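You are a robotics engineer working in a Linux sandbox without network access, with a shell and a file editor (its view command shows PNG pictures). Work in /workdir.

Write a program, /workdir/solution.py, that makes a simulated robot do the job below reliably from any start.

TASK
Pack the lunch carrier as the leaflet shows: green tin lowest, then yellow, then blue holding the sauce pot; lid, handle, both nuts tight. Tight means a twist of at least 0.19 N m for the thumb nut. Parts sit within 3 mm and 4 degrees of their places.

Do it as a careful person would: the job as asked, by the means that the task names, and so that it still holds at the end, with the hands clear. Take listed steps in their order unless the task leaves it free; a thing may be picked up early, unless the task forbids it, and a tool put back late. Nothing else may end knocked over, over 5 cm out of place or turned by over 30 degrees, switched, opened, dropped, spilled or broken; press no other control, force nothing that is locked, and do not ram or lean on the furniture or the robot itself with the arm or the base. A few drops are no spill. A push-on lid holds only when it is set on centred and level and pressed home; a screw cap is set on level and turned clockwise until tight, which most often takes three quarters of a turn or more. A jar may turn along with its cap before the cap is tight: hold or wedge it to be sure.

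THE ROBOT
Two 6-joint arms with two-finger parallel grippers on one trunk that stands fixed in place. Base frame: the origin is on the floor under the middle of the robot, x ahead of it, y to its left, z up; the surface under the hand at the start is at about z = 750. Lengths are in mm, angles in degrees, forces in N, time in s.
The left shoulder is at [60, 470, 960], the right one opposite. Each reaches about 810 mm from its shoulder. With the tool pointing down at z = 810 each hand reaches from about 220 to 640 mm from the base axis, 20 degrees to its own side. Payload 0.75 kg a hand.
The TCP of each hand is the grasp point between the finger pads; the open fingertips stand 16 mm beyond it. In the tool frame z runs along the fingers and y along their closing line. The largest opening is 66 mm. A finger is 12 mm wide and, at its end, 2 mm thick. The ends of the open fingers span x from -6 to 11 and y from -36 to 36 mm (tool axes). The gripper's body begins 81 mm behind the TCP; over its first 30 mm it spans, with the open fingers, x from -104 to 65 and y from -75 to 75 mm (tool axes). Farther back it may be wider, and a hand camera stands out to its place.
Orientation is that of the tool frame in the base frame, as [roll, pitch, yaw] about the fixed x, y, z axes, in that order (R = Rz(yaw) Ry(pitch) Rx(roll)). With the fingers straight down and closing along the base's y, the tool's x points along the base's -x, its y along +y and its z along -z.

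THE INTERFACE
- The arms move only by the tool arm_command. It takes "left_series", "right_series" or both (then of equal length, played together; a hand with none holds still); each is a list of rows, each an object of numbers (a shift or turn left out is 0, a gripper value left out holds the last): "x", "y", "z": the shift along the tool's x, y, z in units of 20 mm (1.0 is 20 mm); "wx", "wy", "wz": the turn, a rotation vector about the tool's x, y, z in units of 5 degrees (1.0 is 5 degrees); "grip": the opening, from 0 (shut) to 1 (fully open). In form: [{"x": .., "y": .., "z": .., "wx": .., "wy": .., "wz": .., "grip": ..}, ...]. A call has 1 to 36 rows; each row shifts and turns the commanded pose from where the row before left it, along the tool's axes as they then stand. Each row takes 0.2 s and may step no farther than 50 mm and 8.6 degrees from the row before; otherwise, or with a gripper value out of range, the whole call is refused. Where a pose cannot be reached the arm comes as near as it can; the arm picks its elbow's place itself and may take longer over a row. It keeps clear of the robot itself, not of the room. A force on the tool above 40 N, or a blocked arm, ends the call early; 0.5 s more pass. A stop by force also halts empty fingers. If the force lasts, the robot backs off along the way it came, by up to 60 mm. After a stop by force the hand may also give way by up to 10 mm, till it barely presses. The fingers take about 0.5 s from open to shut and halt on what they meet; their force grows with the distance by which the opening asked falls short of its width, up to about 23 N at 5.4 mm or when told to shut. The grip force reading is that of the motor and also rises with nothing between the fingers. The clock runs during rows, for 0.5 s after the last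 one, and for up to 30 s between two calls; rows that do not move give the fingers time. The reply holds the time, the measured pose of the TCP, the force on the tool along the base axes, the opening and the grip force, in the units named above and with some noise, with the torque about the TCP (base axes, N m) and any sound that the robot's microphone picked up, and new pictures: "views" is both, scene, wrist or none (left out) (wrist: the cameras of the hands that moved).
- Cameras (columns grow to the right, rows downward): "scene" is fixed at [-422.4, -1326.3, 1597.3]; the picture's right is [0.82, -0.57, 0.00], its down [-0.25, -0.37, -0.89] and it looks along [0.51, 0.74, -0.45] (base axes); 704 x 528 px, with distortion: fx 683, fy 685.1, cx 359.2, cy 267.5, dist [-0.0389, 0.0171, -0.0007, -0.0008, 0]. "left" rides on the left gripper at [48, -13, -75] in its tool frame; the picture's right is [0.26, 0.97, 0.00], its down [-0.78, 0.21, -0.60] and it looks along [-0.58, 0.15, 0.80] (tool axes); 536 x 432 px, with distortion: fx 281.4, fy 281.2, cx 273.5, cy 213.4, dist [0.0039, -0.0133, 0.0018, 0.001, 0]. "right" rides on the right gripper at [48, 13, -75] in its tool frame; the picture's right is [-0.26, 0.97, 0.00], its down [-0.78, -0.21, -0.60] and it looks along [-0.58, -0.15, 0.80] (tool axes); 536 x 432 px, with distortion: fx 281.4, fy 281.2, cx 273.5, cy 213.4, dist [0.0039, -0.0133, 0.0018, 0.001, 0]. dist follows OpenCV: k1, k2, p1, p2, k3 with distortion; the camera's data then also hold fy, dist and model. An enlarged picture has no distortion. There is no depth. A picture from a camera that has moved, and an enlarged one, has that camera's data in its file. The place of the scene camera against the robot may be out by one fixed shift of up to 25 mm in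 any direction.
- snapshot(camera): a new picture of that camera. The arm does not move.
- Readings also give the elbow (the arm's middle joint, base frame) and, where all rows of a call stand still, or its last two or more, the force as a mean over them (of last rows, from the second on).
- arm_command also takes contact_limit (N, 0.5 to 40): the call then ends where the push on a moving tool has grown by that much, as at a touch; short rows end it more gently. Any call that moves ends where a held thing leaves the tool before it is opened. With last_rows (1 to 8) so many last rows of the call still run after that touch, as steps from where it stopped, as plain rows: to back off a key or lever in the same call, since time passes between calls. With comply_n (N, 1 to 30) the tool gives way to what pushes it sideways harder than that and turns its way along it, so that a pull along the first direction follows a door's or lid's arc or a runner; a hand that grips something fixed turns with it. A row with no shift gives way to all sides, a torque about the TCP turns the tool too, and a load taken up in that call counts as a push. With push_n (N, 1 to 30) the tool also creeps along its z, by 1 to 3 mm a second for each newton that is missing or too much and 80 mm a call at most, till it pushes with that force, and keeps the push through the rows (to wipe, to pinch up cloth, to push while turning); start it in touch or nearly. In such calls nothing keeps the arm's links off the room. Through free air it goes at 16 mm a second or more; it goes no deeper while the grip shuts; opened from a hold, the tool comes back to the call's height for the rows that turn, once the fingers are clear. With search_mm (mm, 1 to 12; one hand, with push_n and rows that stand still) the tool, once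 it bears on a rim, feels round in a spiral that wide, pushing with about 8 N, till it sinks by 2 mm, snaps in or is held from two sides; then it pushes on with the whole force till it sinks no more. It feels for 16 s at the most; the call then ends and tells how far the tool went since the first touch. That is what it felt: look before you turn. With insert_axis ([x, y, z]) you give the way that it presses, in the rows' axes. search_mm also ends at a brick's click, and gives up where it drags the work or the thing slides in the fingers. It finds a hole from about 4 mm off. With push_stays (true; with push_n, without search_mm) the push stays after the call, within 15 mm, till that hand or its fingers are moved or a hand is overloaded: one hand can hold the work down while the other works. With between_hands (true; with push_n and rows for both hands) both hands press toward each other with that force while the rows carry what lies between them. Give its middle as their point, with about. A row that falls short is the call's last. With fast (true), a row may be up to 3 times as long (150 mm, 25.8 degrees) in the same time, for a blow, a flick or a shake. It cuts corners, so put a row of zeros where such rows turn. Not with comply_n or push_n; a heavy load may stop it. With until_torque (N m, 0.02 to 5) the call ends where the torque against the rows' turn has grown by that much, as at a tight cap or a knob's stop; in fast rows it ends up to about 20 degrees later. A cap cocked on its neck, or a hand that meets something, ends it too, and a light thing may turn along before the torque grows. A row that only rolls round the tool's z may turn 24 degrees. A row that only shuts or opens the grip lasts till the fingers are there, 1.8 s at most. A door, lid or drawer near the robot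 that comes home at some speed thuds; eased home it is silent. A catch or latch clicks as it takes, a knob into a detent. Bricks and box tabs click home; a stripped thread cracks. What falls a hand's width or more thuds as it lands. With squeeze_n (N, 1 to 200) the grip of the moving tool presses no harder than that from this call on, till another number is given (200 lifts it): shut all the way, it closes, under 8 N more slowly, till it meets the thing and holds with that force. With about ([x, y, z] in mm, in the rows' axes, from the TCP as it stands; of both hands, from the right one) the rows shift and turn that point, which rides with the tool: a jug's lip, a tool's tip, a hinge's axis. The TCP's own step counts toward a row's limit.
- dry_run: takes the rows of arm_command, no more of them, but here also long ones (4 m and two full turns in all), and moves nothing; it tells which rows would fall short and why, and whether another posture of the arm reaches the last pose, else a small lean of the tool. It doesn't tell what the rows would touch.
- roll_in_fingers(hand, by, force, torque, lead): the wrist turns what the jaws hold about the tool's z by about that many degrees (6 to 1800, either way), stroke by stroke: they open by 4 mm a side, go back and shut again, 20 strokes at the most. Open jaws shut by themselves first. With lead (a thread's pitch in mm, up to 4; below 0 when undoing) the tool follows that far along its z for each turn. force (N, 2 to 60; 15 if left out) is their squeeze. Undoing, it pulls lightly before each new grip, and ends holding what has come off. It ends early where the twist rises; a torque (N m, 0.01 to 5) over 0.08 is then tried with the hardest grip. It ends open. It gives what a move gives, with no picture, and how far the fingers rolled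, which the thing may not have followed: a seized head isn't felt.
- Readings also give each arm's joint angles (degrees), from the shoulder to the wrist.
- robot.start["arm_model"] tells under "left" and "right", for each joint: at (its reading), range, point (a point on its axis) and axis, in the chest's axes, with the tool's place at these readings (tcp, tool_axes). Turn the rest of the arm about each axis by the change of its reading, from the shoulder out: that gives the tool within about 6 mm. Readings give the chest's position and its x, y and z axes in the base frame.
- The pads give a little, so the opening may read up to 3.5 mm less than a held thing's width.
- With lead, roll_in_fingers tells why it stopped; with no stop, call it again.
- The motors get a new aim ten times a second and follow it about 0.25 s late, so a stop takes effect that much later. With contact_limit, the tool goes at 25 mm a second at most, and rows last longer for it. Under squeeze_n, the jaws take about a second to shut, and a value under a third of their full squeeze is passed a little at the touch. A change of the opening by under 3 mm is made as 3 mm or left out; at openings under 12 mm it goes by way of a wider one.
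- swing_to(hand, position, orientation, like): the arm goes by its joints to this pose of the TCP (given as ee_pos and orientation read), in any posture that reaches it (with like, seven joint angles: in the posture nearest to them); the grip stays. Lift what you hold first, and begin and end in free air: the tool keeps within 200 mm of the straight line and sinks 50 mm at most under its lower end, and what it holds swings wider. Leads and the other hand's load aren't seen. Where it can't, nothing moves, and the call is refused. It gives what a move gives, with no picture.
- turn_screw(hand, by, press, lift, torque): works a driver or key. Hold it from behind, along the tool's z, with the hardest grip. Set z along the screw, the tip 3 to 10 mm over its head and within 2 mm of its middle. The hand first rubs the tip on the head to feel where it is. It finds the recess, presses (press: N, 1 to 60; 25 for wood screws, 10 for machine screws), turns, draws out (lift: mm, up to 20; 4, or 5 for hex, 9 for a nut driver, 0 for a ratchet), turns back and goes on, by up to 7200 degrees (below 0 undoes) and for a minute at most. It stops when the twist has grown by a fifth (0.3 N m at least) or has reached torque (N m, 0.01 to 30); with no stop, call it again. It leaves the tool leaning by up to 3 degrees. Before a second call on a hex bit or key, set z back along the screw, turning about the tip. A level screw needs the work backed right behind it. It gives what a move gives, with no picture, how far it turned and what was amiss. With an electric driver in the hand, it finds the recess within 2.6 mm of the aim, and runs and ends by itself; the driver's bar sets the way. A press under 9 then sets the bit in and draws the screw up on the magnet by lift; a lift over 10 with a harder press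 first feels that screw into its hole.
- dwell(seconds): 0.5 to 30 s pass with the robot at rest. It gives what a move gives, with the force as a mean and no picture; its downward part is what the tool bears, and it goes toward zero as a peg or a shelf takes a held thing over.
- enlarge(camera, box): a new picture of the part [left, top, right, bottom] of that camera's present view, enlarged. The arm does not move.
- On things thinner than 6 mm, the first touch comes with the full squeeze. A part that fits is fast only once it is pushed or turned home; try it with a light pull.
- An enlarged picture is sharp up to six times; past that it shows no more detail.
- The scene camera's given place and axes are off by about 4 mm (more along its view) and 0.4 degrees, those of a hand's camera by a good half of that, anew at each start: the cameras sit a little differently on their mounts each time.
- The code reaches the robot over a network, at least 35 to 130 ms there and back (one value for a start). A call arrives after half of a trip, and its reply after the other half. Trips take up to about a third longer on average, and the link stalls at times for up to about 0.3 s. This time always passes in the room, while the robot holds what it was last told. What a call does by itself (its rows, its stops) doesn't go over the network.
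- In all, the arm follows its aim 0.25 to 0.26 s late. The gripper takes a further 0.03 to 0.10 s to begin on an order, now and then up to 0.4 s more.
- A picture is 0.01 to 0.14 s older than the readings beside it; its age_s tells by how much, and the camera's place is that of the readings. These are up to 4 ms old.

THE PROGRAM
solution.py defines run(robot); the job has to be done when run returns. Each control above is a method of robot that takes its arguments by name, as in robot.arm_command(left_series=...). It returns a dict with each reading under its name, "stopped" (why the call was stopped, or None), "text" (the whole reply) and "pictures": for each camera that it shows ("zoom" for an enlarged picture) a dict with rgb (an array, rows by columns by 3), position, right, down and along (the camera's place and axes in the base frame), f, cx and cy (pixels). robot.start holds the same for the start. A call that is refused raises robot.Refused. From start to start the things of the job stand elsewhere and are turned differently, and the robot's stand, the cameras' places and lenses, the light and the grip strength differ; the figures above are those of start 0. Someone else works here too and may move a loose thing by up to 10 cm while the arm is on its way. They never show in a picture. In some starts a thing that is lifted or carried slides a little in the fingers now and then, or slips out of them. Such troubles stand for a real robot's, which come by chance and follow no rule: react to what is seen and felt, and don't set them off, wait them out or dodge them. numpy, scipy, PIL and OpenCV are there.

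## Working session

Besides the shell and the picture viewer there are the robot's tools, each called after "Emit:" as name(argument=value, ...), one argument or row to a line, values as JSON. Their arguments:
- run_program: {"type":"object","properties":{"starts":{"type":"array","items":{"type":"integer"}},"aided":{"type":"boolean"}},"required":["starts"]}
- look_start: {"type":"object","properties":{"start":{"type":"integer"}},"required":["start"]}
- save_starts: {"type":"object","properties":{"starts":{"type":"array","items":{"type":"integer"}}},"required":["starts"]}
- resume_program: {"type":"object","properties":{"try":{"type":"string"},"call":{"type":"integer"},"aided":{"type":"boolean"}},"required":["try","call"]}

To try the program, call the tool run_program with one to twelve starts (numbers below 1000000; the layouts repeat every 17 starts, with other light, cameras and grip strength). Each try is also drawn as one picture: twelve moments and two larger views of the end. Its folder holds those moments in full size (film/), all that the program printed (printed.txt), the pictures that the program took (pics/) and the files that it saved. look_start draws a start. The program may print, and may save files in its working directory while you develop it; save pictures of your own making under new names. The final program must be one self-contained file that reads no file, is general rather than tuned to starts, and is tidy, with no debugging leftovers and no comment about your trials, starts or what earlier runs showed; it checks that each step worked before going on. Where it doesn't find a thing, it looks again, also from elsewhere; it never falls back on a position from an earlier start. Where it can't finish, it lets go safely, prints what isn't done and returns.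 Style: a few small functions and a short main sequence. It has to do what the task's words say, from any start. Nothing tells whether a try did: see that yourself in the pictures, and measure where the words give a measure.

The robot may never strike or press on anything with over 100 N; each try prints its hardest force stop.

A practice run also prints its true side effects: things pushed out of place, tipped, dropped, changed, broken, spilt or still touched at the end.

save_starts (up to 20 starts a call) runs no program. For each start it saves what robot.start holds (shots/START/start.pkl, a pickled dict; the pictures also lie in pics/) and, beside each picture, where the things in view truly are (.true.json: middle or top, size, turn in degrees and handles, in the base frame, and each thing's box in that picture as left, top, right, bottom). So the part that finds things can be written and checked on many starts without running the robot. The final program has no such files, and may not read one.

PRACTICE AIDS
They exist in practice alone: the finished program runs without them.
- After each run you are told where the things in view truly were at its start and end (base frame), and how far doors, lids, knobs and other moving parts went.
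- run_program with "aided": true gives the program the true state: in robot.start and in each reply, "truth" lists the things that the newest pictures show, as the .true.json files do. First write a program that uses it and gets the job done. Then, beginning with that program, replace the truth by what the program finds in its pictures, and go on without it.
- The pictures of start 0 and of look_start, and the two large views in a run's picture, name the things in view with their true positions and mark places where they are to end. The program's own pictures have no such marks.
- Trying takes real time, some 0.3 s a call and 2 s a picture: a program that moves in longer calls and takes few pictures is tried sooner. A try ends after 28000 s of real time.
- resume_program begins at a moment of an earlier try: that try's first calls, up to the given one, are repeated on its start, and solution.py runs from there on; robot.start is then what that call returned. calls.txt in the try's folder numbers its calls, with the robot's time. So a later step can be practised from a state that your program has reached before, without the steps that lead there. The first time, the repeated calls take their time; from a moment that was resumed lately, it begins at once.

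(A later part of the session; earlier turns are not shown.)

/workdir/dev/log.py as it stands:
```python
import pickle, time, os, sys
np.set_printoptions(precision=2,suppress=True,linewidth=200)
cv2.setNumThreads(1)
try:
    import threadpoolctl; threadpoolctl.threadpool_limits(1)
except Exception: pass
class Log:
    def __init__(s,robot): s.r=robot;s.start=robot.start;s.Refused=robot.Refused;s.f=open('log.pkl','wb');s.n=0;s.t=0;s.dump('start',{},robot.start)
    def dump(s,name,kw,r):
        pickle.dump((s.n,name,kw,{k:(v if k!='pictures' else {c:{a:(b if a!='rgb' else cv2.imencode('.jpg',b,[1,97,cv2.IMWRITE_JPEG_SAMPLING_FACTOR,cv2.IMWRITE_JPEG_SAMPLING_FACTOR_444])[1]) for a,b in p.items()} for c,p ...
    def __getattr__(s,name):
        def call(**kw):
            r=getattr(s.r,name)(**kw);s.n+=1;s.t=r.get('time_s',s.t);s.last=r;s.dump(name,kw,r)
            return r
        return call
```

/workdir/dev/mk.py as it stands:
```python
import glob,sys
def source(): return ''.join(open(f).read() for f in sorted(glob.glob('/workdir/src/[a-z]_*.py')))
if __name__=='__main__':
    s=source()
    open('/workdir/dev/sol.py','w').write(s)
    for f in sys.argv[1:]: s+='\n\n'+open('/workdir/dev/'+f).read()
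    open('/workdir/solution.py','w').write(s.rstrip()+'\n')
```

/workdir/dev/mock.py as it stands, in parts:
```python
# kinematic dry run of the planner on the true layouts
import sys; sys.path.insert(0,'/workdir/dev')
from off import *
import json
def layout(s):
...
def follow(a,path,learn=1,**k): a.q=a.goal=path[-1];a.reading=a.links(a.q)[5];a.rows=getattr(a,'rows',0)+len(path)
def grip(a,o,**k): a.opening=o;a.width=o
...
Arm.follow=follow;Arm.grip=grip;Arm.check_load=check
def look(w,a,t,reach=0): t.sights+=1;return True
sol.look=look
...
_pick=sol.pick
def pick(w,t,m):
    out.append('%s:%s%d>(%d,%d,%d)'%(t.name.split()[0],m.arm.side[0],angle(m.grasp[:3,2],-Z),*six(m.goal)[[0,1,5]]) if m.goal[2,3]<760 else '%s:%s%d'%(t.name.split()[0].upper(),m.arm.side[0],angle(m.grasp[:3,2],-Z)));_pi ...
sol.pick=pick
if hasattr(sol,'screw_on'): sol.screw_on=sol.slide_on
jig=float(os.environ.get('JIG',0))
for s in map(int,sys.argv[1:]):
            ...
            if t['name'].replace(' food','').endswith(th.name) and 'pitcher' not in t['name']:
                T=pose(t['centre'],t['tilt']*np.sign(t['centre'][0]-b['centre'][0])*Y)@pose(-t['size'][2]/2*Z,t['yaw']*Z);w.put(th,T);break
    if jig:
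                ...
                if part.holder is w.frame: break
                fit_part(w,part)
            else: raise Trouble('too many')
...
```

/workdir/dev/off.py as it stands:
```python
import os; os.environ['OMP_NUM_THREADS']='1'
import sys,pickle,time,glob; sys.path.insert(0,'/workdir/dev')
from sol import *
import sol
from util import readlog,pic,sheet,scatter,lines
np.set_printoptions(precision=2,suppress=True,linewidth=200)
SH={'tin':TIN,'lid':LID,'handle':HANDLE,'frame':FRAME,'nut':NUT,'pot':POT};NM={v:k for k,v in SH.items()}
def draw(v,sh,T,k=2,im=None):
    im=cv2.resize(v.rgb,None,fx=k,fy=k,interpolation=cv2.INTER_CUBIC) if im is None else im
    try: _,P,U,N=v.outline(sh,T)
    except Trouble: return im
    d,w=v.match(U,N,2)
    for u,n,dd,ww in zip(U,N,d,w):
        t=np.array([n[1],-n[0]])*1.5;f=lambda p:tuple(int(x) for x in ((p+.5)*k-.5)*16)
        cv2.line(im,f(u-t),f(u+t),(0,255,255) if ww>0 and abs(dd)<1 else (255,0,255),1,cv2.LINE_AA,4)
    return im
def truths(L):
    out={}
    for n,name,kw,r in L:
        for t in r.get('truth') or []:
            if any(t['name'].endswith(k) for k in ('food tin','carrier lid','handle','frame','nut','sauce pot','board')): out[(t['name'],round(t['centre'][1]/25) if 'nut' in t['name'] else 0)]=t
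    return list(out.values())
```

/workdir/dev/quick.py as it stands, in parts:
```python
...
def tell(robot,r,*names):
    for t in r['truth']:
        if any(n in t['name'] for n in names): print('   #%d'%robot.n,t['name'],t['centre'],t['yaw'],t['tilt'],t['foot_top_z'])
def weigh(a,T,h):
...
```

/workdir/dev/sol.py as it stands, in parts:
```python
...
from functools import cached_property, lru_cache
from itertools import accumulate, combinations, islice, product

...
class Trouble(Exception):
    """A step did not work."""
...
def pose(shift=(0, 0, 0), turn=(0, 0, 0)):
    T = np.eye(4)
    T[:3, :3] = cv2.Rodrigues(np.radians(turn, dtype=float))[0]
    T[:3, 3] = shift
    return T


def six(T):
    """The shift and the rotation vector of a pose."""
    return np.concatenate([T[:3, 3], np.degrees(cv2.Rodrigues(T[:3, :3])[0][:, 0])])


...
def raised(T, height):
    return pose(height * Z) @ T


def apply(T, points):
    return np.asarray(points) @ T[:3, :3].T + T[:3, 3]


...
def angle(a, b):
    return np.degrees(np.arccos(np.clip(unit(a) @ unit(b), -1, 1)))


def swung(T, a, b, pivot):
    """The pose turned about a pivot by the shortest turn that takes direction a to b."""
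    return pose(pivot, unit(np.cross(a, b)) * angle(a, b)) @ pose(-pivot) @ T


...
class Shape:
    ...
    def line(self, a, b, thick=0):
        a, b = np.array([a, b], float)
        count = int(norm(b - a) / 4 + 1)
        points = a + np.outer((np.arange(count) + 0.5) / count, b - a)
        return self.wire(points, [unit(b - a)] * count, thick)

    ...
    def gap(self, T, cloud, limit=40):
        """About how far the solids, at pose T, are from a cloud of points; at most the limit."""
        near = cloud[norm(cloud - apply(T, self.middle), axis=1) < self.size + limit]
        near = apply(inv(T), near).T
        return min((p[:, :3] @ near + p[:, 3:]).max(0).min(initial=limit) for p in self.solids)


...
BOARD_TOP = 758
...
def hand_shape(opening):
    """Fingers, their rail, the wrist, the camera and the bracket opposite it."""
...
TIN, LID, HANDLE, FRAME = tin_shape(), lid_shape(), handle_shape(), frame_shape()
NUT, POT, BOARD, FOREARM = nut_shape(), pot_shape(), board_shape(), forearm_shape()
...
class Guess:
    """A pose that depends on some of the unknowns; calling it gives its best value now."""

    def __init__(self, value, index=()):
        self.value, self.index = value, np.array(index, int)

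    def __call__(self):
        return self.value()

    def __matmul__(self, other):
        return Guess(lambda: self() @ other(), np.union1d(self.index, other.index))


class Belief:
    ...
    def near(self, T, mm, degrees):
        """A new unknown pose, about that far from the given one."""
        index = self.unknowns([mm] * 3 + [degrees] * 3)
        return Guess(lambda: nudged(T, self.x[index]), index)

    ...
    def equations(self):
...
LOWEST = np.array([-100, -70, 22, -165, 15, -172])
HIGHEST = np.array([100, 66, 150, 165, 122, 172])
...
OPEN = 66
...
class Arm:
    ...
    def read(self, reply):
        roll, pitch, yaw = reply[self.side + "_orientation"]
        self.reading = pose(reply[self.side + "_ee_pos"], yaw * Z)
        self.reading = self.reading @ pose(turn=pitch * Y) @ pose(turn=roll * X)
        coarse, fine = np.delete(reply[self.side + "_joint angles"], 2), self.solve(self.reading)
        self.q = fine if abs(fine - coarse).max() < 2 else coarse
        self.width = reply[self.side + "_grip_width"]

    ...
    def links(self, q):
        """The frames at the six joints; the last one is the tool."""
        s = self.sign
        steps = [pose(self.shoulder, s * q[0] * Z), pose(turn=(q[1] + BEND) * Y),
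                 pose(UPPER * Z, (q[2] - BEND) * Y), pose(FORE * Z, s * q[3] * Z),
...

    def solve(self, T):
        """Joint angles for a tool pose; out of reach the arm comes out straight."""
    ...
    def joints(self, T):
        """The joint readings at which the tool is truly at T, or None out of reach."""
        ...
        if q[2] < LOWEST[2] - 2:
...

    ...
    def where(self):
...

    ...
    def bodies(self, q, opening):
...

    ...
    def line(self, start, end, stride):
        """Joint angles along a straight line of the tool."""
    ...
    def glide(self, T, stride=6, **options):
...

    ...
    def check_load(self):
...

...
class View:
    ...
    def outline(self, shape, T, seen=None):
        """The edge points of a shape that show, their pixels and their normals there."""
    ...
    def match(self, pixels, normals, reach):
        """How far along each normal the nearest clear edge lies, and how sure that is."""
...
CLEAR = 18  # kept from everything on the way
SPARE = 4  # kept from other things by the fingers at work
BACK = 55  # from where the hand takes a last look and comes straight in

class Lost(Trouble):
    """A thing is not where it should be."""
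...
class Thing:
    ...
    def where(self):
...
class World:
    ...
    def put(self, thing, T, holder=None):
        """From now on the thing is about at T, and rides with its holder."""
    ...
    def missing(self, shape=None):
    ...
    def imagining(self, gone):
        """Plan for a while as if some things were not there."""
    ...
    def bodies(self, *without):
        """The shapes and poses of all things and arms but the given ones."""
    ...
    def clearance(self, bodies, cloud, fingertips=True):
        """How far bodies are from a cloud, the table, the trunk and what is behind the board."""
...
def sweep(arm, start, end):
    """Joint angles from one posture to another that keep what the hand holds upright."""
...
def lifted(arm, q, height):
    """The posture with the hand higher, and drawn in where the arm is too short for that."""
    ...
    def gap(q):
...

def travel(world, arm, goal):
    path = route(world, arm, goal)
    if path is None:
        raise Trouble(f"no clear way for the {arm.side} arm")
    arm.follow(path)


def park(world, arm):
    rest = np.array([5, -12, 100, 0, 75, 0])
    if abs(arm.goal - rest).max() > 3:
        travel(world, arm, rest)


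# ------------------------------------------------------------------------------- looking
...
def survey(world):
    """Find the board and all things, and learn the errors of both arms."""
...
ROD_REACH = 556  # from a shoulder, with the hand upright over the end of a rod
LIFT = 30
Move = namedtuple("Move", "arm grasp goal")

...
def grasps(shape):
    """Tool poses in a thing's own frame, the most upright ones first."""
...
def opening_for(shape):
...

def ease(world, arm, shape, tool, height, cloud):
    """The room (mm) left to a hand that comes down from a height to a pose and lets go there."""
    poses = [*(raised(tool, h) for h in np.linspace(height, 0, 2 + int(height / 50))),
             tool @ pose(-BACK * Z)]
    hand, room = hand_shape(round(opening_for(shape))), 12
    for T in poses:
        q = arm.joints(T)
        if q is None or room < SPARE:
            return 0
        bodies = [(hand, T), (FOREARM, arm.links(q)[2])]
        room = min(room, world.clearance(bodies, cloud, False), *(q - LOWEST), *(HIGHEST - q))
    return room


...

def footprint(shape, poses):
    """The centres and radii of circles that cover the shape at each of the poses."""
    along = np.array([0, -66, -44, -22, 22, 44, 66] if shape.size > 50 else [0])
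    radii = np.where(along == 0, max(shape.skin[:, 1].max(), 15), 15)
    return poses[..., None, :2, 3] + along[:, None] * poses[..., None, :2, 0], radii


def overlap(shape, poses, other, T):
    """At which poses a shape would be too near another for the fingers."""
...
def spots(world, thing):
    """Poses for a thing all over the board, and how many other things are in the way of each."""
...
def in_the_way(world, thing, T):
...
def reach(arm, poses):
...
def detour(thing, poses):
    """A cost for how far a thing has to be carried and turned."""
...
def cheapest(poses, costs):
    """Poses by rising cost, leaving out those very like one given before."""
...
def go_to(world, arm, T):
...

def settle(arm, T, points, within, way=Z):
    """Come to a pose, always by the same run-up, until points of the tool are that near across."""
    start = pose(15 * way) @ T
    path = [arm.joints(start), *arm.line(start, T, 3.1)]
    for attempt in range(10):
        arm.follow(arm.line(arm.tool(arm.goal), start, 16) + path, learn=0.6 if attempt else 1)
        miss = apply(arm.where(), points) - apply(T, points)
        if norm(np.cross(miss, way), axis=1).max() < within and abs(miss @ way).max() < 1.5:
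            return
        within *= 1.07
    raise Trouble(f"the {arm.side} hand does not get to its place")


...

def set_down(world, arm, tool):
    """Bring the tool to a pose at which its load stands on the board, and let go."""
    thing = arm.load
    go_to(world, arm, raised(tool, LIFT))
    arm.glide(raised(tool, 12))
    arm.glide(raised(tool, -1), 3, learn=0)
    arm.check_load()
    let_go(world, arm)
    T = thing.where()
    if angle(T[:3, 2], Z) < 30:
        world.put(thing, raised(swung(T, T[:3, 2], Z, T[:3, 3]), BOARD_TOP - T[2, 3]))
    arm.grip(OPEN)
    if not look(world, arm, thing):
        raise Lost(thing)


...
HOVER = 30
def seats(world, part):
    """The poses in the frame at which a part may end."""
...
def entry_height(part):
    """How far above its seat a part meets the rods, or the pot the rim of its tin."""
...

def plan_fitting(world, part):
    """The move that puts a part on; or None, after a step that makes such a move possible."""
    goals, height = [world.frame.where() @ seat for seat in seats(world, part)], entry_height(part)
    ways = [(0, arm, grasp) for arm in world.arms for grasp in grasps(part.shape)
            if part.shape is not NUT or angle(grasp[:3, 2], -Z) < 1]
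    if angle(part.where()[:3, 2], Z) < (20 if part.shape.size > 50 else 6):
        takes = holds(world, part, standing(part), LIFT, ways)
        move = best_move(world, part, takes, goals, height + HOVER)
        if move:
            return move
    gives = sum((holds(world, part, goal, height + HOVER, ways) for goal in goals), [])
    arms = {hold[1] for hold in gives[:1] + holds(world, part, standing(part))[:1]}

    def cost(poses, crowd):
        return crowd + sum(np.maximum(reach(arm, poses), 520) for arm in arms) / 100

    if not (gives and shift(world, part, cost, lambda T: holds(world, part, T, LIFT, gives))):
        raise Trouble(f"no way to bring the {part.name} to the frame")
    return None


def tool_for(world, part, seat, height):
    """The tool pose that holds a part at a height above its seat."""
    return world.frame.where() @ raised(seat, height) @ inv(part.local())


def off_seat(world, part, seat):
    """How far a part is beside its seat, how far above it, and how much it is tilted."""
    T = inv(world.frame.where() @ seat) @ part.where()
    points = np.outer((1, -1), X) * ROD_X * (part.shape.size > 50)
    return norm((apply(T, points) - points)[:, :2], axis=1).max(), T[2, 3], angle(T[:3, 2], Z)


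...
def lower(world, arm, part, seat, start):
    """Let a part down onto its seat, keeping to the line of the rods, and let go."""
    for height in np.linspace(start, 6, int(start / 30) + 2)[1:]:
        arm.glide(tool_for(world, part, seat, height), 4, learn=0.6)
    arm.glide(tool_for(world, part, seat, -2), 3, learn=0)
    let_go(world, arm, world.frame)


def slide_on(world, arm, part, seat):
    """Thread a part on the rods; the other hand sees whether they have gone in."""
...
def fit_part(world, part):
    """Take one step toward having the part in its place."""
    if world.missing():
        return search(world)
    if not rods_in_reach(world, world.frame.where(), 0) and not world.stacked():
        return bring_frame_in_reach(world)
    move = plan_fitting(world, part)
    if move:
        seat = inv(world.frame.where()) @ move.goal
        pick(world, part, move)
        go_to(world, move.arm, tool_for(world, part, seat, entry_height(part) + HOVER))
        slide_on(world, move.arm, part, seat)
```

```bash
cd /workdir && cat > dev/dbg.py <<'EOF'
import traceback
DBG=open('dbg.txt','w');G={}
def D(*a):
    r=G.get('r');print('%4d %6.0f'%(r.n,r.t) if r else '',*a,file=DBG,flush=True)
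def truth_of(thing):
    T=thing.where();c=apply(T,(0,0,{TIN:21.3,LID:10,HANDLE:22.7,FRAME:81,NUT:7,POT:11.5}[thing.shape]))
    tt=[t for t in getattr(G['r'],'last',{}).get('truth') or [] if t['name'].replace(' food','').endswith(thing.name) and 'pitcher' not in t['name']]
    if not tt: return ''
    t=min(tt,key=lambda t:norm(c-t['centre']))
    yaw=np.degrees(np.arctan2(T[1,0],T[0,0]))
    return 'err %s yaw %.1f tilt %.1f/%s z %s'%((c-t['centre']).round(1),(yaw-t['yaw']+90)%180-90 if thing.shape.size>50 else 0,angle(T[:3,2],Z),t['tilt'],t['foot_top_z'])
def draw(v,sh,T,k=1):
    im=cv2.resize(v.rgb,None,fx=k,fy=k,interpolation=cv2.INTER_CUBIC)
    try: _,P,U,N=v.outline(sh,T)
    except Trouble: return im
    d,w=v.match(U,N,2)
    for u,n,dd,ww in zip(U,N,d,w):
        t=np.array([n[1],-n[0]])*1.5;f=lambda p:tuple(int(x) for x in ((p+.5)*k-.5)*16)
        cv2.line(im,f(u-t),f(u+t),(0,255,255) if ww>0 and abs(dd)<1 else (255,0,255),1,cv2.LINE_AA,4)
    return im
os.makedirs('fits',exist_ok=True)
def wrap(name,before=None,after=None,owner=None):
    f=getattr(owner,name) if owner else globals().get(name)
    if f is None: return
    def g(*a,**k):
        if before: before(*a,**k)
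        try: r=f(*a,**k)
        except Trouble as e:
            if not hasattr(e,'told'): e.told=1;D('!!',name,e)
            raise
        if after: after(r,*a,**k)
        return r
    setattr(owner,name,g) if owner else globals().__setitem__(name,g)
def fit_after(r,v,sh,T): G.setdefault('fits',[]).append(r)
def find_before(v,sh,poses,*a,**k): G['fits']=[]
def find_after(r,v,sh,poses,*a,**k):
    b=r or max(G['fits'],key=lambda f:f.share,default=None)
    cv2.imwrite('fits/%04d%s.jpg'%(G['r'].n,'' if r else '_no'),draw(v,sh,b.T if b else poses[0])[...,::-1],[1,85])
    if not r: D('  no fit',[k for k,s in globals().items() if s is sh][0],poses[0][:3,3].round(),b and '%.2f/%d'%(b.share,b.count))
wrap('fit',None,fit_after,View);wrap('find',find_before,find_after,View)
def note_after(r,w,a,t,v,f): D('  saw',t.name,a.side[0],'%.2f/%d'%(f.share,f.count),'n',t.sights,'flat' if t.flat else '',t.where()[:3,3].round(1),truth_of(t))
wrap('note',None,note_after)
def checkpoint(w,tag=''):
    b=w.belief;cov=cho_solve(b.equations()[0],np.eye(len(b.x))[:,:48])[:48]
    ref=lambda h:None if h is None else 'frame' if h is w.frame else h.side
    S=dict(n=G['r'].n,x=b.x[:48],cov=cov,start=G['start'],board=w.board.local and w.board.where(),
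      things=[(t.local and t.local(),ref(t.holder),{k:v for k,v in vars(t).items() if k not in ('local','holder','shape')}) for t in w.things],
      arms=[({k:getattr(a,k) for k in ('aim','goal','way','bias','opening','sights','q','reading','width')},a.load and w.things.index(a.load)) for a in w.arms])
    pickle.dump(S,open('cp_%d.pkl'%G['r'].n,'wb'));D('== checkpoint',tag,'cpu %.0f'%time.process_time(),'unknowns',len(b.x))
def restore(robot,path):
    S=pickle.load(open(path,'rb'));robot.start=G['start']=S['start'];robot.n=S['n'];w=World(robot);b=w.belief
    info=inv(S['cov'])-np.diag(b.sigma**-2);e,V=np.linalg.eigh(info);e=np.maximum(e,1e-6);A=np.sqrt(e)[:,None]*V.T
    m=np.linalg.solve(A.T@A,inv(S['cov'])@S['x']);b.x[:48]=S['x'];b.facts.append([lambda:A@(b.x[:48]-m),np.arange(48),A])
    w.put(w.board,S['board'])
    for a,(d,l) in zip(w.arms,S['arms']): vars(a).update(d);a.load=None if l is None else w.things[l]
    for t,(T,h,d) in zip(w.things,S['things']):
        vars(t).update(d);t.holder={None:None,'frame':w.frame,'left':w.arms[0],'right':w.arms[1]}[h]
        t.local=None if T is None else b.near(T,*((1,.5) if t.sights else (15,15)))
    return w
wrap('fit_part',lambda w,p:checkpoint(w,'fit_part '+p.name))
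for _n in ('slide_on','screw_on','tighten','put_in'): wrap(_n,lambda w,a,p,*r,_n=_n:checkpoint(w,_n+' '+p.name))
wrap('pick',lambda w,t,m:D('PICK',t.name,m.arm.side,'lean %.0f'%angle(m.grasp[:3,2],-Z),six(m.grasp)[:3].round(),'->',six(m.goal).round()),lambda r,w,t,m:D(' held',m.arm.width))
wrap('settle',lambda *a,**k:G.__setitem__('n0',G['r'].n),lambda r,a,T,p,*x,**k:D(' settled in',G['r'].n-G['n0'],(apply(a.where(),p)-apply(T,p)).round(1).tolist()))
wrap('off_seat',None,lambda r,w,p,s:D(' off_seat',p.name,np.round(r,1)))
wrap('scan',lambda w,a,c,s:D('SCAN',a.side,c.round()))
wrap('let_go',lambda w,a,*h:D(' let go',a.width))
wrap('recover',lambda w,e:D('RECOVER',e))
for _n in ('face','travel','measure','shift','plan_fitting','set_down','line_up','lower','search'): wrap(_n)
wrap('send',owner=Arm)
wrap('survey',None,lambda r,w:D('SURVEYED board',six(w.board.where()).round(1),*['\n   '+str(w.belief.x[a.errors].round(1)) for a in w.arms]))
_run=run
def run(robot):
    fresh=len(robot.start.get('pictures') or {})>2;robot=G['r']=Log(robot);G['start']=robot.start
    try:
        if fresh: return _run(robot)
        exec(open('/workdir/dev/resume.py').read(),globals(),{'robot':robot})
    except Exception: D(traceback.format_exc());print(traceback.format_exc()[-600:])
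    finally: D('END cpu %.0f'%time.process_time())
EOF
cat > src/l_main.py <<'EOF'
def run(robot):
    world = World(robot)
    survey(world)
    for part in world.parts[:1]:
        for _ in range(6):
            if part.holder is not world.frame:
                fit_part(world, part)
EOF
python dev/mk.py log.py dbg.py && python dev/mock.py 5 11 15
```

```text
5 11 frame:l0>(411,70,-135) GREEN:l0 YELLOW:r30 BLUE:l0 SAUCE:l0 LID:r15 HANDLE:l44 nut:r15>(307,-10,-45) NUT:l0 nut:r30>(307,-42,-45) NUT:l0 | 15s
11 13 frame:l0>(469,114,-135) GREEN:l0 yellow:r0>(389,-78,-104) YELLOW:l15 BLUE:l0 SAUCE:l0 LID:r30 handle:r30>(365,50,-90) HANDLE:r44 nut:r30>(365,-14,-45) NUT:l0 nut:r0>(365,-14,-135) NUT:l0 | 17s
15 11 frame:r30>(381,156,-90) GREEN:l15 YELLOW:r44 BLUE:l0 SAUCE:l15 LID:r30 HANDLE:l30 nut:r0>(365,-4,45) NUT:l0 nut:r0>(365,-4,-45) NUT:l0 | 14s
```

Emit:
run_program(
  starts=[5],
  aided=true,
)

```text
start 5: the program ran to its end; ended at 206 s after 79 calls; force stops 0; side effects: lc frame is still touched; picture: runs/013_start5/film.png
truly, at the start (base frame, mm): carrier frame middle [422.0, 71.0, 839.0], turned -90.0 degrees; green food tin middle [426.0, 256.0, 779.0], turned -90.0 degrees; yellow food tin middle [309.0, -196.0, 779.0], turned 93.0 degrees; blue food tin middle [361.0, 490.0, 779.0], turned -166.0 degrees; red sauce pot middle [325.0, 210.0, 769.0], turned -100.0 degrees; carrier lid middle [471.0, -248.0, 768.0], turned 124.0 degrees; carrier handle middle [312.0, 75.0, 781.0], turned -90.0 degrees; thumb nut middle [409.0, -75.0, 765.0], turned -35.0 degrees; thumb nut middle [356.0, -39.0, 765.0], turned -61.0 degrees; long bamboo board middle [387.0, 70.0, 754.0], turned -90.0 degrees; rice crumb middle [562.0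, -76.0, 753.0], turned -90.0 degrees; rice crumb middle [557.0, -32.0, 753.0], turned 120.0 degrees; lunch leaflet middle [613.0, 115.0, 874.0], turned -90.0 degrees; rice crumb middle [590.0, -52.0, 753.0], turned -20.0 degrees; rice crumb middle [622.0, -64.0, 753.0], turned -170.0 degrees; dirty spoon middle [730.0, -161.0, 766.0], turned 1.0 degrees
truly, at the end (base frame, mm): carrier frame middle [420.0, 74.0, 853.0], turned -89.0 degrees; green food tin middle [426.0, 256.0, 779.0], turned -90.0 degrees; yellow food tin middle [309.0, -196.0, 779.0], turned 93.0 degrees; blue food tin middle [361.0, 490.0, 779.0], turned -166.0 degrees; red sauce pot middle [325.0, 210.0, 769.0], turned -100.0 degrees; carrier lid middle [471.0, -248.0, 768.0], turned 124.0 degrees; carrier handle middle [312.0, 75.0, 781.0], turned -90.0 degrees; thumb nut middle [409.0, -75.0, 765.0], turned -35.0 degrees; thumb nut middle [356.0, -39.0, 765.0], turned -61.0 degrees; long bamboo board middle [387.0, 70.0, 754.0], turned -90.0 degrees; lunch leaflet middle [613.0, 115.0, 874.0], turned -90.0 degrees; rice crumb middle [590.0, -52.0, 753.0], turned -20.0 degrees; rice crumb middle [562.0, -76.0, 753.0], turned -90.0 degrees; rice crumb middle [550.0, -98.0, 753.0], turned 50.0 degrees; rice crumb middle [622.0, -64.0, 753.0], turned -170.0 degrees; flower mug middle [784.0, 264.0, 798.0], turned 73.0 degrees
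arm, T @ move.grasp)
    ~~~~~~~~^^^^^^^^^^^^^^^^^^^^^^^^^^^^^^^^^
  File "solution.py", line 1419, in g
    try: r=f(*a,**k)
           ~^^^^^^^^
  File "solution.py", line 1221, in set_down
    go_to(world, arm, raised(tool, LIFT))
    ~~~~~^^^^^^^^^^^^^^^^^^^^^^^^^^^^^^^^
  File "solution.py", line 1172, in go_to
    travel(world, arm, q)
    ~~~~~~^^^^^^^^^^^^^^^
  File "solution.py", line 1419, in g
    try: r=f(*a,**k)
           ~^^^^^^^^
  File "solution.py", line 747, in travel
    raise Trouble(f"no clear way for the {arm.side} arm")
<run_path>.Trouble: no clear way for the left arm
```

```bash
cd /workdir && cut -c1-150 runs/013_start5/dbg.txt | head -70
```

```text
   2      9 SCAN left [440. 340. 758.]
   5     14   saw blue tin l 0.89/236 n 1 flat [364.1 494.1 758. ] err [3.1 4.1 0.3] yaw 0.5 tilt 0.0/0 z [758.0, 801.0]
   7     14   no fit TIN [428. 112. 758.] 0.23/288
   8     14   no fit FRAME [444. 234. 758.] 0.36/328
   9     14   saw frame l 0.74/307 n 1 flat [431.4  73.1 758. ] err [ 9.4  2.1 -0. ] yaw 1.1 tilt 0.0/0 z [758.0, 920.0]
  10     14   no fit LID [436. 242. 758.] 0.25/225
  10     14 SCAN left [440. 110. 758.]
  14     26   saw frame l 0.73/355 n 2 flat [428.7  73.1 758. ] err [ 6.7  2.1 -0. ] yaw 1.0 tilt 0.0/0 z [758.0, 920.0]
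  15     26   saw green tin l 0.94/223 n 1 flat [431.4 258.7 758. ] err [5.4 2.7 0.3] yaw 1.1 tilt 0.0/0 z [758.0, 801.0]
  16     26   no fit TIN [428.  90. 758.] 0.33/276
  17     26   no fit TIN [ 476. -200.  758.] 0.23/269
  18     26   no fit LID [428.  74. 758.] 0.31/132
  19     32 SCAN right [ 440. -340.  758.]
  22     40   saw frame r 0.65/328 n 3 flat [422.9  72.4 758. ] err [ 0.9  1.4 -0. ] yaw -0.1 tilt 0.0/0 z [758.0, 920.0]
  23     40   no fit TIN [ 466. -276.  758.] 0.28/287
  24     40   saw lid r 0.93/219 n 1 flat [ 469.2 -253.6  758. ] err [-1.8 -5.6  0. ] yaw -0.4 tilt 0.0/0 z [758.0, 778.0]
  24     40 SCAN right [ 440. -110.  758.]
  27     47   saw lid r 0.84/220 n 2 flat [ 469.9 -254.1  758. ] err [-1.1 -6.1  0. ] yaw -0.3 tilt 0.0/0 z [758.0, 778.0]
  28     47   no fit TIN [428.  50. 758.] 0.35/273
  29     47   saw yellow tin r 0.78/270 n 1 flat [ 306.5 -199.6  758. ] err [-2.5 -3.6  0.3] yaw -0.5 tilt 0.0/0 z [758.0, 801.0]
  30     54 SCAN left [388.  70. 758.]
  33     61   saw frame l 0.75/343 n 4 flat [422.8  71.8 757.9] err [ 0.8  0.8 -0.1] yaw -0.2 tilt 0.0/0 z [758.0, 920.0]
  34     61   saw handle l 0.84/168 n 1 flat [313.1  77.7 758. ] err [ 1.1  2.7 -0.3] yaw -0.2 tilt 0.0/0 z [758.0, 804.0]
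  35     61   saw sauce pot l 0.75/61 n 1  [320.1 210.8 754. ] err [-1.8  1.7 -4. ] yaw 0.0 tilt 16.5/0 z [758.0, 781.0]
  36     61   saw nut l 0.85/54 n 1 flat [355.2 -37.6 758. ] err [-0.8  1.4 -0. ] yaw 0.0 tilt 0.0/0 z [758.0, 772.0]
  37     61   saw nut l 0.92/51 n 1 flat [408.2 -74.7 758. ] err [-0.8  0.3 -0. ] yaw 0.0 tilt 0.0/0 z [758.0, 772.0]
  40     74   saw blue tin l 0.84/274 n 2 flat [364.5 492.8 758. ] err [3.5 2.8 0.3] yaw -0.8 tilt 0.0/0 z [758.0, 801.0]
  43     84   saw green tin l 0.67/268 n 2 flat [428.  256.9 758. ] err [2.  0.9 0.3] yaw 0.1 tilt 0.0/0 z [758.0, 801.0]
  45     92   saw yellow tin l 0.56/288 n 2 flat [ 306.5 -199.   758. ] err [-2.5 -3.   0.3] yaw -0.7 tilt 0.0/0 z [758.0, 801.0]
  46     92   saw handle l 0.89/141 n 2 flat [312.5  75.4 758. ] err [ 0.5  0.4 -0.3] yaw -0.1 tilt 0.0/0 z [758.0, 804.0]
  48     99   saw green tin l 0.58/277 n 3 flat [427.4 256.4 758. ] err [1.4 0.4 0.3] yaw 0.2 tilt 0.1/0 z [758.0, 801.0]
  51    111   saw blue tin l 0.77/287 n 3 flat [362.9 492.1 758. ] err [1.9 2.1 0.3] yaw -0.5 tilt 0.0/0 z [758.0, 801.0]
  52    111   saw green tin l 0.55/289 n 4 flat [427.8 256.1 758. ] err [1.8 0.1 0.3] yaw -0.0 tilt 0.1/0 z [758.0, 801.0]
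  55    123   saw yellow tin r 0.87/285 n 3 flat [ 307.1 -197.9  758. ] err [-1.9 -1.9  0.3] yaw -0.5 tilt 0.0/0 z [758.0, 801.0]
  56    123   saw lid r 0.85/223 n 3 flat [ 469.1 -251.5  758. ] err [-1.9 -3.5 -0. ] yaw -0.4 tilt 0.0/0 z [758.0, 778.0]
  59    137   saw lid r 0.94/210 n 4 flat [ 469.8 -251.3  757.9] err [-1.2 -3.3 -0.1] yaw -0.2 tilt 0.0/0 z [758.0, 778.0]
  63    156   saw frame r 0.79/340 n 5 flat [422.6  69.6 758. ] err [ 0.6 -1.3  0. ] yaw 0.1 tilt 0.0/0 z [758.0, 920.0]
  64    156   saw green tin r 0.73/289 n 5 flat [427.5 255.4 758. ] err [ 1.5 -0.6  0.3] yaw 0.1 tilt 0.1/0 z [758.0, 801.0]
  68    177   saw lid r 0.86/216 n 5 flat [ 470.  -250.8  757.9] err [-1.  -2.8 -0.1] yaw -0.1 tilt 0.0/0 z [758.0, 778.0]
  69    177   no fit TIN [ 308. -198.  758.] 0.45/271
  71    182   saw yellow tin r 0.76/282 n 4 flat [ 308. -198.  758.] err [-1.  -2.   0.3] yaw -0.3 tilt 0.0/0 z [758.0, 801.0]
  72    188 SURVEYED board [388.  68. 758.   0.   0.   0.] 
   [ 0.5  0.3 -0.3 -1.6  0.6  1.8  0.  -0.6  0.1 -0.   0.1 -0.1  2.6  1.1  2.1 -0.   0.6 -0.1 -0.3 -1.  -1.7  0.2  0.1  0.1] 
   [-0.2  0.3 -0.5  0.3  2.   1.   0.  -0.2 -0.1  0.1  0.2  0.1  2.8 -1.2 -0.5 -0.   0.1 -0.1  1.  -1.7  0.7  0.1 -0.2 -0.2]
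  72    188 == checkpoint fit_part green tin cpu 20 unknowns 204
  72    188 PICK frame left lean 0 [ 69.   2. 133.] -> [412.  68. 758.   0.   0.  45.]
  74    198   saw frame l 0.76/263 n 6 flat [422.4  69.7 758. ] err [ 0.4 -1.3  0. ] yaw 0.1 tilt 0.0/0 z [758.0, 920.0]
  77    203  settled in 1 [[-0.3, 0.2, 0.5]]
  79    206  held 5.4
  79    206 !! travel no clear way for the left arm
  79    206 Traceback (most recent call last):
  File "solution.py", line 1467, in run
    if fresh: return _run(robot)
                     ~~~~^^^^^^^
  File "solution.py", line 1373, in run
    fit_part(world, part)
    ~~~~~~~~^^^^^^^^^^^^^
  File "solution.py", line 1419, in g
    try: r=f(*a,**k)
           ~^^^^^^^^
  File "solution.py", line 1358, in fit_part
    return bring_frame_in_reach(world)
  File "solution.py", line 1285, in bring_frame_in_reach
    if not shift(world, world.frame, cost):
           ~~~~~^^^^^^^^^^^^^^^^^^^^^^^^^^
  File "solution.py", line 1419, in g
    try: r=f(*a,**k)
           ~^^^^^^^^
  File "solution.py", line 1249, in shift
    set_down(world, move.arm, T @ move.grasp)
```

```bash
cd /workdir && python - <<'EOF'
import re
s=open('dev/mock.py').read()
head,tail=s.split("jig=float")
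open('dev/mocklib.py','w').write(head+'''
_d=open('/workdir/dev/dbg.py').read();G={}
exec(_d[_d.index('def restore'):_d.index("wrap('fit_part'")])
def load(path): return restore(type('R',(),{}),path)
''')
open('dev/mock.py','w').write("import sys; sys.path.insert(0,'/workdir/dev')\nfrom mocklib import *\njig=float"+tail)
EOF
cat > tmp/t4.py <<'EOF'
import sys; sys.path.insert(0,'/workdir/dev')
from mocklib import *
w=load('runs/013_start5/cp_72.pkl')
_r=sol.route
def route(w,a,g):
    r=_r(w,a,g)
    if r is None:
        cloud=w.cloud(a,a.load);gap=lambda q:w.clearance(a.bodies(q,a.width),cloud)
        print(a.goal,g,gap(a.goal),gap(g))
        for height in (0,170,220,280,340):
            top = BOARD_TOP + height
            above = [lifted(a, q, max(0, top - a.links(q)[5][2, 3])) for q in (a.goal, g)]
            stops = [a.goal, *above, g]
            path = [q for x, b in zip(stops, stops[1:]) for q in [*sweep(a, x, b), b] if x is not b]
            print(height,abs(np.diff([a.goal, *path], axis=0)).max(),np.round([gap(q) for q in path]))
    return r
sol.route=route
fit_part(w,w.parts[0]);print(out)
EOF
python tmp/t4.py 2>&1 | tail -20
```

```text
  File "/workdir/tmp/t4.py", line 18, in <module>
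    fit_part(w,w.parts[0]);print(out)
    ~~~~~~~~^^^^^^^^^^^^^^
  File "/workdir/dev/sol.py", line 1358, in fit_part
    return bring_frame_in_reach(world)
  File "/workdir/dev/sol.py", line 1285, in bring_frame_in_reach
    if not shift(world, world.frame, cost):
           ~~~~~^^^^^^^^^^^^^^^^^^^^^^^^^^
  File "/workdir/dev/sol.py", line 1249, in shift
    set_down(world, move.arm, T @ move.grasp)
    ~~~~~~~~^^^^^^^^^^^^^^^^^^^^^^^^^^^^^^^^^
  File "/workdir/dev/sol.py", line 1221, in set_down
    go_to(world, arm, raised(tool, LIFT))
    ~~~~~^^^^^^^^^^^^^^^^^^^^^^^^^^^^^^^^
  File "/workdir/dev/sol.py", line 1172, in go_to
    travel(world, arm, q)
    ~~~~~~^^^^^^^^^^^^^^^
  File "/workdir/dev/sol.py", line 747, in travel
    raise Trouble(f"no clear way for the {arm.side} arm")
sol.Trouble: no clear way for the left arm
```

```bash
cd /workdir && python tmp/t4.py 2>/dev/null | head -20
```

```text
[  42.44   28.78   75.71    1.11   74.95 -158.58] [ 41.18  38.29  59.28   1.11  81.92 155.04] 29.44016500530877 22.479463666860738
0 5.948472606228421 [ 29.  27.  24.  16.   8.   1.  -9. -20. -30. -38. -45. -51. -54. -56. -57. -58. -57. -54. -50. -45. -38. -29. -19. -10.  -4.  -2.  -2.  -2.  -2.  -2.  -2.  -2.  -2.  -2.  -2.  -2.  -2.  -2.  -2.
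  -2.  -2.  -2.  -2.   4.   8.   2.   2.   2.   3.   7.  10.  22.  22.  22.]
170 5.945000144415388 [ 29.  29.  28.  27.  26.  19.  11.   4.  -6. -17. -27. -35. -42. -47. -51. -53. -54. -54. -53. -51. -47. -41. -34. -26. -16.  -7.  -1.  -0.  -0.  -0.  -0.  -0.   0.   0.  -0.  -0.  -0.  -0.  -0.
  -1.  -1.  -1.   0.   6.   6.   6.  10.  11.  -0.  -0.   1.   7.  13.  22.  27.  27.  22.  22.]
220 5.924114385037413 [ 30.  40.  40.  40.  40.  40.  38.  31.  24.  13.   2.  -8. -16. -23. -28. -31. -34. -34. -35. -34. -31. -27. -21. -14.  -6.   4.  13.  19.  25.  32.  39.  40.  40.  40.  40.  40.  40.  40.  40.
  40.  40.  40.  40.  40.  40.  40.  40.  40.  40.  40.  40.  40.  40.  40.  40.  40.  40.  39.  39.  22.  22.]
280 5.953485062154691 [ 32.  40.  40.  40.  40.  40.  40.  40.  40.  40.  40.  40.  36.  25.  15.   7.   0.  -5.  -8. -10. -11. -11. -10.  -8.  -4.   2.   9.  18.  28.  37.  40.  40.  40.  40.  40.  40.  40.  40.  40.
  40.  40.  40.  40.  40.  40.  40.  40.  40.  40.  40.  40.  40.  40.  40.  40.  40.  40.  40.  40.  40.  40.  40.  40.  40.  40.  40.  37.  22.  22.]
340 5.979796430303459 [33. 40. 40. 40. 40. 40. 40. 40. 40. 40. 40. 40. 40. 40. 40. 40. 40. 40. 40. 40. 40. 34. 27. 23. 19. 18. 17. 17. 18. 21. 26. 32. 39. 40. 40. 40. 40. 40. 40. 40. 40. 40. 40. 40. 40. 40. 40. 40. 40.
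 40. 40. 40. 40. 40. 40. 40. 40. 40. 40. 40. 40. 40. 40. 40. 40. 40. 40. 40. 40. 40. 40. 40. 40. 40. 22. 22.]
```

```bash
cd /workdir && python - <<'EOF'
def sub(f,a,b,cnt=1):
    s=open(f).read();assert a in s,(f,a);open(f,'w').write(s.replace(a,b,cnt))
def between(f,a,b,new):
    s=open(f).read();i=s.index(a);j=s.index(b,i) if b else len(s);open(f,'w').write(s[:i]+new+s[j:])
open('dev/ed.py','w').write('''def _p(f):
    import glob;return f if '/' in f else glob.glob('/workdir/src/'+f+'_*.py')[0]
def sub(f,a,b,cnt=1):
    f=_p(f);s=open(f).read();assert a in s,(f,a);open(f,'w').write(s.replace(a,b,cnt))
def between(f,a,b,new):
    f=_p(f);s=open(f).read();i=s.index(a);j=s.index(b,i+1) if b else len(s);open(f,'w').write(s[:i]+new+s[j:])
''')
EOF
cat > tmp/e.py <<'EOF'
import sys; sys.path.insert(0,'/workdir/dev')
from ed import *
sub('f','BACK = 55  # from where the hand takes a last look and comes straight in','LIFT = 50  # from where the hand takes a last look and comes straight down\nREST = np.array([5, -12, 100, 0, 75, 0])')
between('f','def route(','def travel(','''def ways(world, arm, goal):
    """Ever longer lists of postures to go by: rising, crossing over and coming down."""
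    for middle in ([], [REST]):
        for height in (0, 90, 130, 170, 220, 280, 340, 400)[4 if world.missing() else 0:]:
            up, down = (lifted(arm, q, max(0, BOARD_TOP + height - arm.links(q)[5][2, 3]))
                        for q in (arm.goal, goal))
            if not (middle and arm.load):
                yield [arm.goal, up, *middle, down, goal]


def route(world, arm, goal):
    """The first clear way to a posture, or else the clearest that will do, or None.

    Right above its two ends, a way may be as narrow as it is at those ends.
    """
    cloud = world.cloud(arm, arm.load)

    def gap(q):
        bodies = arm.bodies(q, arm.width)
        return world.clearance(bodies, cloud), apply(bodies[0][1], [60 * X, -60 * X])[:, :2]

    def margin(q):
        room, place = gap(q)
        return room - min(CLEAR, *(r - 2 + abs(place - p).max() / 6 for r, p in ends))

    ends, best, least = [gap(arm.goal), gap(goal)], None, -6
    for stops in ways(world, arm, goal):
        path = [q for a, b in zip(stops, stops[1:]) for q in [*sweep(arm, a, b), b] if a is not b]
        if abs(np.diff([arm.goal, *path], axis=0)).max() < 25:
            margins = list(takewhile(lambda m: m > least, map(margin, path)))
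            if len(margins) == len(path):
                best, least = path, min(margins)
        if least > 0:
            break
    return best


''')
between('f','def park(',None,'''def park(world, arm):
    if abs(arm.goal - REST).max() > 3:
        travel(world, arm, REST)


''')
sub('a','islice, product','islice, product, takewhile')
sub('i','LIFT = 30\nMove = namedtuple("Move", "arm grasp goal")','Hold = namedtuple("Hold", "arm grasp worth place roll", defaults=(0, None, None))')
between('i','def ease(','def footprint(','''def room_for(world, arm, shape, tool, height, cloud):
    """The room (mm) left to a hand that comes straight down from a height to a pose."""
    hand, room = hand_shape(round(opening_for(shape))), 12
    for h in np.linspace(height, 0, 2 + int(height / 60)):
        q = arm.joints(raised(tool, h))
        if q is None or room < SPARE:
            return 0
        bodies = [(hand, raised(tool, h)), (FOREARM, arm.links(q)[2])]
        room = min(room, world.clearance(bodies, cloud, False), *(q - LOWEST), *(HIGHEST - q))
    return room


def all_holds(world, thing):
    return [Hold(arm, grasp) for arm in world.arms for grasp in grasps(thing.shape)]


def usable(world, thing, holds, places, height=LIFT):
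    """Those of the holds that serve with the thing at any of the places, the best first."""
    cloud, found = world.cloud(thing, *world.arms), []
    for (arm, grasp, worth, _, old_roll), T in product(holds, places):
        room = room_for(world, arm, thing.shape, T @ grasp, height, cloud)
        if room >= SPARE:
            roll = arm.solve(T @ grasp)[5]
            twist = 0 if old_roll is None else abs(roll - old_roll)
            worth -= 40 / room + angle(grasp[:3, 2], -Z) / 15 + (twist / 110) ** 2
            found.append(Hold(arm, grasp, worth, T, roll))
    return sorted(found, key=lambda hold: -hold.worth)


def standing(thing):
    """The pose by which to take a thing.  A small round one rights itself when it is set down."""
    T = thing.where()
    if thing.shape.size > 50:
        return T
    return swung(T, T[:3, 2], Z, apply(T, thing.shape.middle))


def takes(world, thing):
    """The holds by which a thing can be taken from where it lies, the best first."""
    T, up = standing(thing), thing.where()[:3, 2]
    square = [hold for hold in all_holds(world, thing) if abs((T @ hold.grasp)[:3, 1] @ up) < 0.16]
    return usable(world, thing, square, [T])


''')
between('j','def pick(',None,'''def pick(world, thing, hold):
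    """Take a last look at a thing, grip it and lift it."""
    arm, planned = hold.arm, standing(thing) @ hold.grasp
    park(world, arm.other)
    arm.grip(OPEN)
    go_to(world, arm, raised(planned, LIFT))
    if not look(world, arm, thing):
        raise Lost(thing)
    tool = standing(thing) @ hold.grasp
    if norm(six(inv(planned) @ tool)) > 8:
        raise Trouble(f"the {thing.name} has moved")
    arm.grip(opening_for(thing.shape))
    arm.glide(raised(tool, 25), 8)
    settle(arm, tool, [10 * Z], 1.2)
    arm.grip(0)
    arm.load = thing
    world.put(thing, thing.where(), arm)
    arm.check_load()
    arm.glide(raised(tool, 25))
    arm.glide(raised(tool, LIFT))
    arm.check_load()


def let_go(world, arm, rise=LIFT, holder=None):
    thing, arm.load = arm.load, None
    world.put(thing, thing.where(), holder)
    arm.grip(opening_for(thing.shape))
    arm.glide(raised(arm.tool(arm.goal), rise), 8)


def set_down(world, arm, tool):
    """Bring the tool to a pose at which its load stands on the board, and let go."""
    thing = arm.load
    go_to(world, arm, raised(tool, LIFT))
    arm.glide(raised(tool, 15))
    arm.glide(raised(tool, -1), 3, learn=0)
    arm.check_load()
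    let_go(world, arm)
    T = thing.where()
    T = swung(T, T[:3, 2], Z, apply(T, thing.shape.middle))
    world.put(thing, raised(T, BOARD_TOP - T[2, 3]))
    arm.grip(OPEN)
    if not look(world, arm, thing):
        raise Lost(thing)


def shift(world, thing, cost, suits=lambda T: True, patience=40):
    """Take a step toward having a thing at the cheapest spot on the board that suits.

    That is to move it there, or first to move away what lies there.  False if neither can be done.
    """
    holds = takes(world, thing)
    poses, crowd = spots(world, thing)
    for T in islice(cheapest(poses, cost(poses, crowd) + detour(thing, poses)), patience):
        blockers = in_the_way(world, thing, T)
        with world.imagining(blockers):
            moves = usable(world, thing, holds, [T])
            if not (moves and suits(T)):
                continue
        if not blockers:
            pick(world, thing, moves[0])
            set_down(world, moves[0].arm, T @ moves[0].grasp)
            return True
        if shift(world, blockers[0],
                 lambda others, n: 100 * (n + overlap(blockers[0].shape, others, thing.shape, T))):
            return True
    return False


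''')
between('j','def settle(','def pick(','''def settle(arm, T, points, within):
    """Come down to a pose, again and again, until points of the tool are that near sideways."""
    start = raised(T, 15)
    for attempt in range(10):
        path = arm.line(arm.tool(arm.goal), start, 16)
        arm.follow(path + path[-1:] + arm.line(start, T, 3.1), learn=0.6 if attempt else 1)
        miss = apply(arm.where(), points) - apply(T, points)
        if norm(miss[:, :2], axis=1).max() < within and abs(miss[:, 2]).max() < 1.5:
            return
        within *= 1.07
    raise Trouble(f"the {arm.side} hand does not get to its place")


''')
between('k','def plan_fitting(','def tool_for(','''def plan_fitting(world, part):
    """The hold that puts a part on; or None, after a step that makes such a hold possible."""
    goals = [world.frame.where() @ seat for seat in seats(world, part)]

    def fitting(holds):
        upright = [h for h in holds if part.shape is not NUT or angle(h.grasp[:3, 2], -Z) < 1]
        return usable(world, part, upright, goals, entry_height(part) + HOVER)

    holds = takes(world, part)
    direct = fitting(holds) if part.flat or part.shape.size > 50 else []
    if direct:
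        return direct[0]
    gives = fitting(all_holds(world, part))
    arms = {hold.arm for hold in gives[:1] + holds[:1]}

    def cost(poses, crowd):
        return crowd + sum(np.maximum(reach(arm, poses), 520) for arm in arms) / 100

    if not (gives and shift(world, part, cost, lambda T: usable(world, part, gives, [T]))):
        raise Trouble(f"no way to bring the {part.name} to the frame {len(holds)} {len(gives)}")
    return None


''')
sub('k','    let_go(world, arm, world.frame)','    let_go(world, arm, entry_height(part) + HOVER, world.frame)')
between('k','    move = plan_fitting(world, part)',None,'''    hold = plan_fitting(world, part)
    if hold:
        seat = inv(world.frame.where()) @ hold.place
        pick(world, part, hold)
        go_to(world, hold.arm, tool_for(world, part, seat, entry_height(part) + HOVER))
        slide_on(world, hold.arm, part, seat)


''')
for f in ('dev/mocklib.py','dev/dbg.py'): sub('/workdir/'+f,'m.goal','m.place',9)
sub('/workdir/dev/mocklib.py','t.sights+=1;','t.sights+=1;t.flat=t.where()[2,2]>.995;')
sub('/workdir/dev/mock.py','w.put(th,T);break','w.put(th,T);look(w,0,th);break',2)
EOF
python tmp/e.py && python dev/mk.py log.py dbg.py && (python dev/mock.py 0 1 2 3 4 5 6 7 8 > tmp/m1.txt 2>&1 & python dev/mock.py 9 10 11 12 13 14 15 16 > tmp/m2.txt 2>&1; wait; cat tmp/m1.txt tmp/m2.txt)
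```

```text
0 10 handle:r0>(545,-183,-104) frame:r15>(417,-7,-90) GREEN:l15 YELLOW:r0 BLUE:l0 SAUCE:l15 LID:r0 HANDLE:r15 NUT:r0 !!! no way to bring the nut to the frame 7 132 | 21s
1 10 handle:r0>(557,-261,-105) frame:r15>(425,-2,-91) GREEN:l15 YELLOW:r0 BLUE:l0 SAUCE:l15 LID:r0 HANDLE:r15 NUT:r0 !!! no way to bring the nut to the frame 5 138 | 13s
2 11 handle:l15>(421,174,-104) frame:r15>(425,-1,-89) GREEN:l15 YELLOW:r0 BLUE:l0 SAUCE:l15 LID:r0 HANDLE:l15 nut:r15>(500,-191,-89) NUT:r0 !!! no way to bring the nut to the frame 50 132 | 14s
3 4 frame:l0>(361,2,90) GREEN:l0 YELLOW:r0 !!! the left hand finds no place to look from | 5s
4 10 yellow:r0>(554,-300,-120) frame:r15>(482,-188,-90) green:l15>(530,20,-90) GREEN:r30 YELLOW:r0 blue:l15>(530,20,-75) BLUE:r30 sauce:l30>(498,-12,-90) SAUCE:r15 !!! no way to bring the lid to the frame 0 40 | 22s
5 11 frame:l0>(411,70,-135) GREEN:l0 YELLOW:r44 BLUE:l0 SAUCE:l0 LID:r15 HANDLE:l44 nut:r15>(307,-10,-45) NUT:l0 nut:r30>(307,-10,-45) NUT:l0 | 14s
6 12 yellow:r0>(600,-382,-104) frame:r15>(504,-238,-90) green:l0>(520,82,-90) GREEN:r44 YELLOW:r0 blue:l0>(512,98,74) BLUE:r44 sauce:l15>(464,50,180) SAUCE:r30 LID:r0 HANDLE:r0 !!! no way to bring the nut to the frame 0 258 | 24s
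7 8 frame:l15>(429,-3,-90) GREEN:l15 YELLOW:r0 BLUE:l0 sauce:l0>(365,221,180) SAUCE:l15 LID:r0 !!! no way to bring the handle to the frame 0 22 | 12s
8 11 handle:l15>(447,192,-104) frame:l15>(431,0,-90) GREEN:l0 YELLOW:r0 BLUE:l0 SAUCE:l15 LID:r0 HANDLE:l30 nut:r15>(487,-176,-90) NUT:r0 !!! no way to bring the nut to the frame 52 138 | 16s
9 10 frame:r0>(411,-32,-60) GREEN:l15 YELLOW:r0 BLUE:l15 SAUCE:r0 LID:r0 HANDLE:r44 NUT:r0 nut:r15>(315,80,-90) NUT:l0 | 19s
10 9 handle:r30>(497,-64,-105) frame:l0>(395,65,-121) GREEN:l0 YELLOW:r15 BLUE:l0 SAUCE:l0 LID:r15 HANDLE:r30 !!! no way to bring the nut to the frame 115 258 | 20s
11 11 frame:l0>(469,114,-135) GREEN:l0 YELLOW:l44 BLUE:l0 SAUCE:l0 LID:r30 HANDLE:l30 nut:r15>(365,-14,-45) NUT:l0 nut:r0>(365,-14,-135) NUT:l0 | 14s
12 11 yellow:l30>(543,420,-120) frame:l30>(431,-124,-75) green:l0>(479,52,45) GREEN:r44 YELLOW:l44 BLUE:l44 sauce:l0>(455,68,135) SAUCE:r30 LID:r0 HANDLE:r30 !!! no way to bring the nut to the frame 0 258 | 15s
13 11 frame:r0>(411,-18,-60) GREEN:l15 YELLOW:r0 BLUE:l0 sauce:l0>(315,78,135) SAUCE:r15 LID:r0 HANDLE:r44 NUT:r0 nut:r30>(315,78,90) NUT:l0 | 19s
14 11 handle:l0>(444,194,-76) frame:l15>(425,19,-105) GREEN:l0 YELLOW:r15 BLUE:l0 SAUCE:l15 LID:r0 HANDLE:l15 nut:r44>(446,-109,179) NUT:r0 !!! no way to bring the nut to the frame 147 138 | 20s
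15 11 frame:r30>(381,156,-90) GREEN:l15 YELLOW:r44 BLUE:l0 SAUCE:l15 LID:r30 HANDLE:l30 nut:r0>(365,-4,45) NUT:l0 nut:r0>(365,-4,-45) NUT:l0 | 17s
16 11 frame:r0>(431,-109,-60) handle:l0>(469,210,-166) green:l0>(450,66,-136) GREEN:r44 YELLOW:r0 BLUE:l44 sauce:l0>(410,51,89) SAUCE:r15 LID:r0 HANDLE:l44 !!! no way to bring the nut to the frame 9 252 | 23s
```

```bash
cd /workdir && sed -i 's/parts\[:1\]/parts[:3]/' src/l_main.py && python dev/mk.py log.py dbg.py
```

```text
(no output)
```

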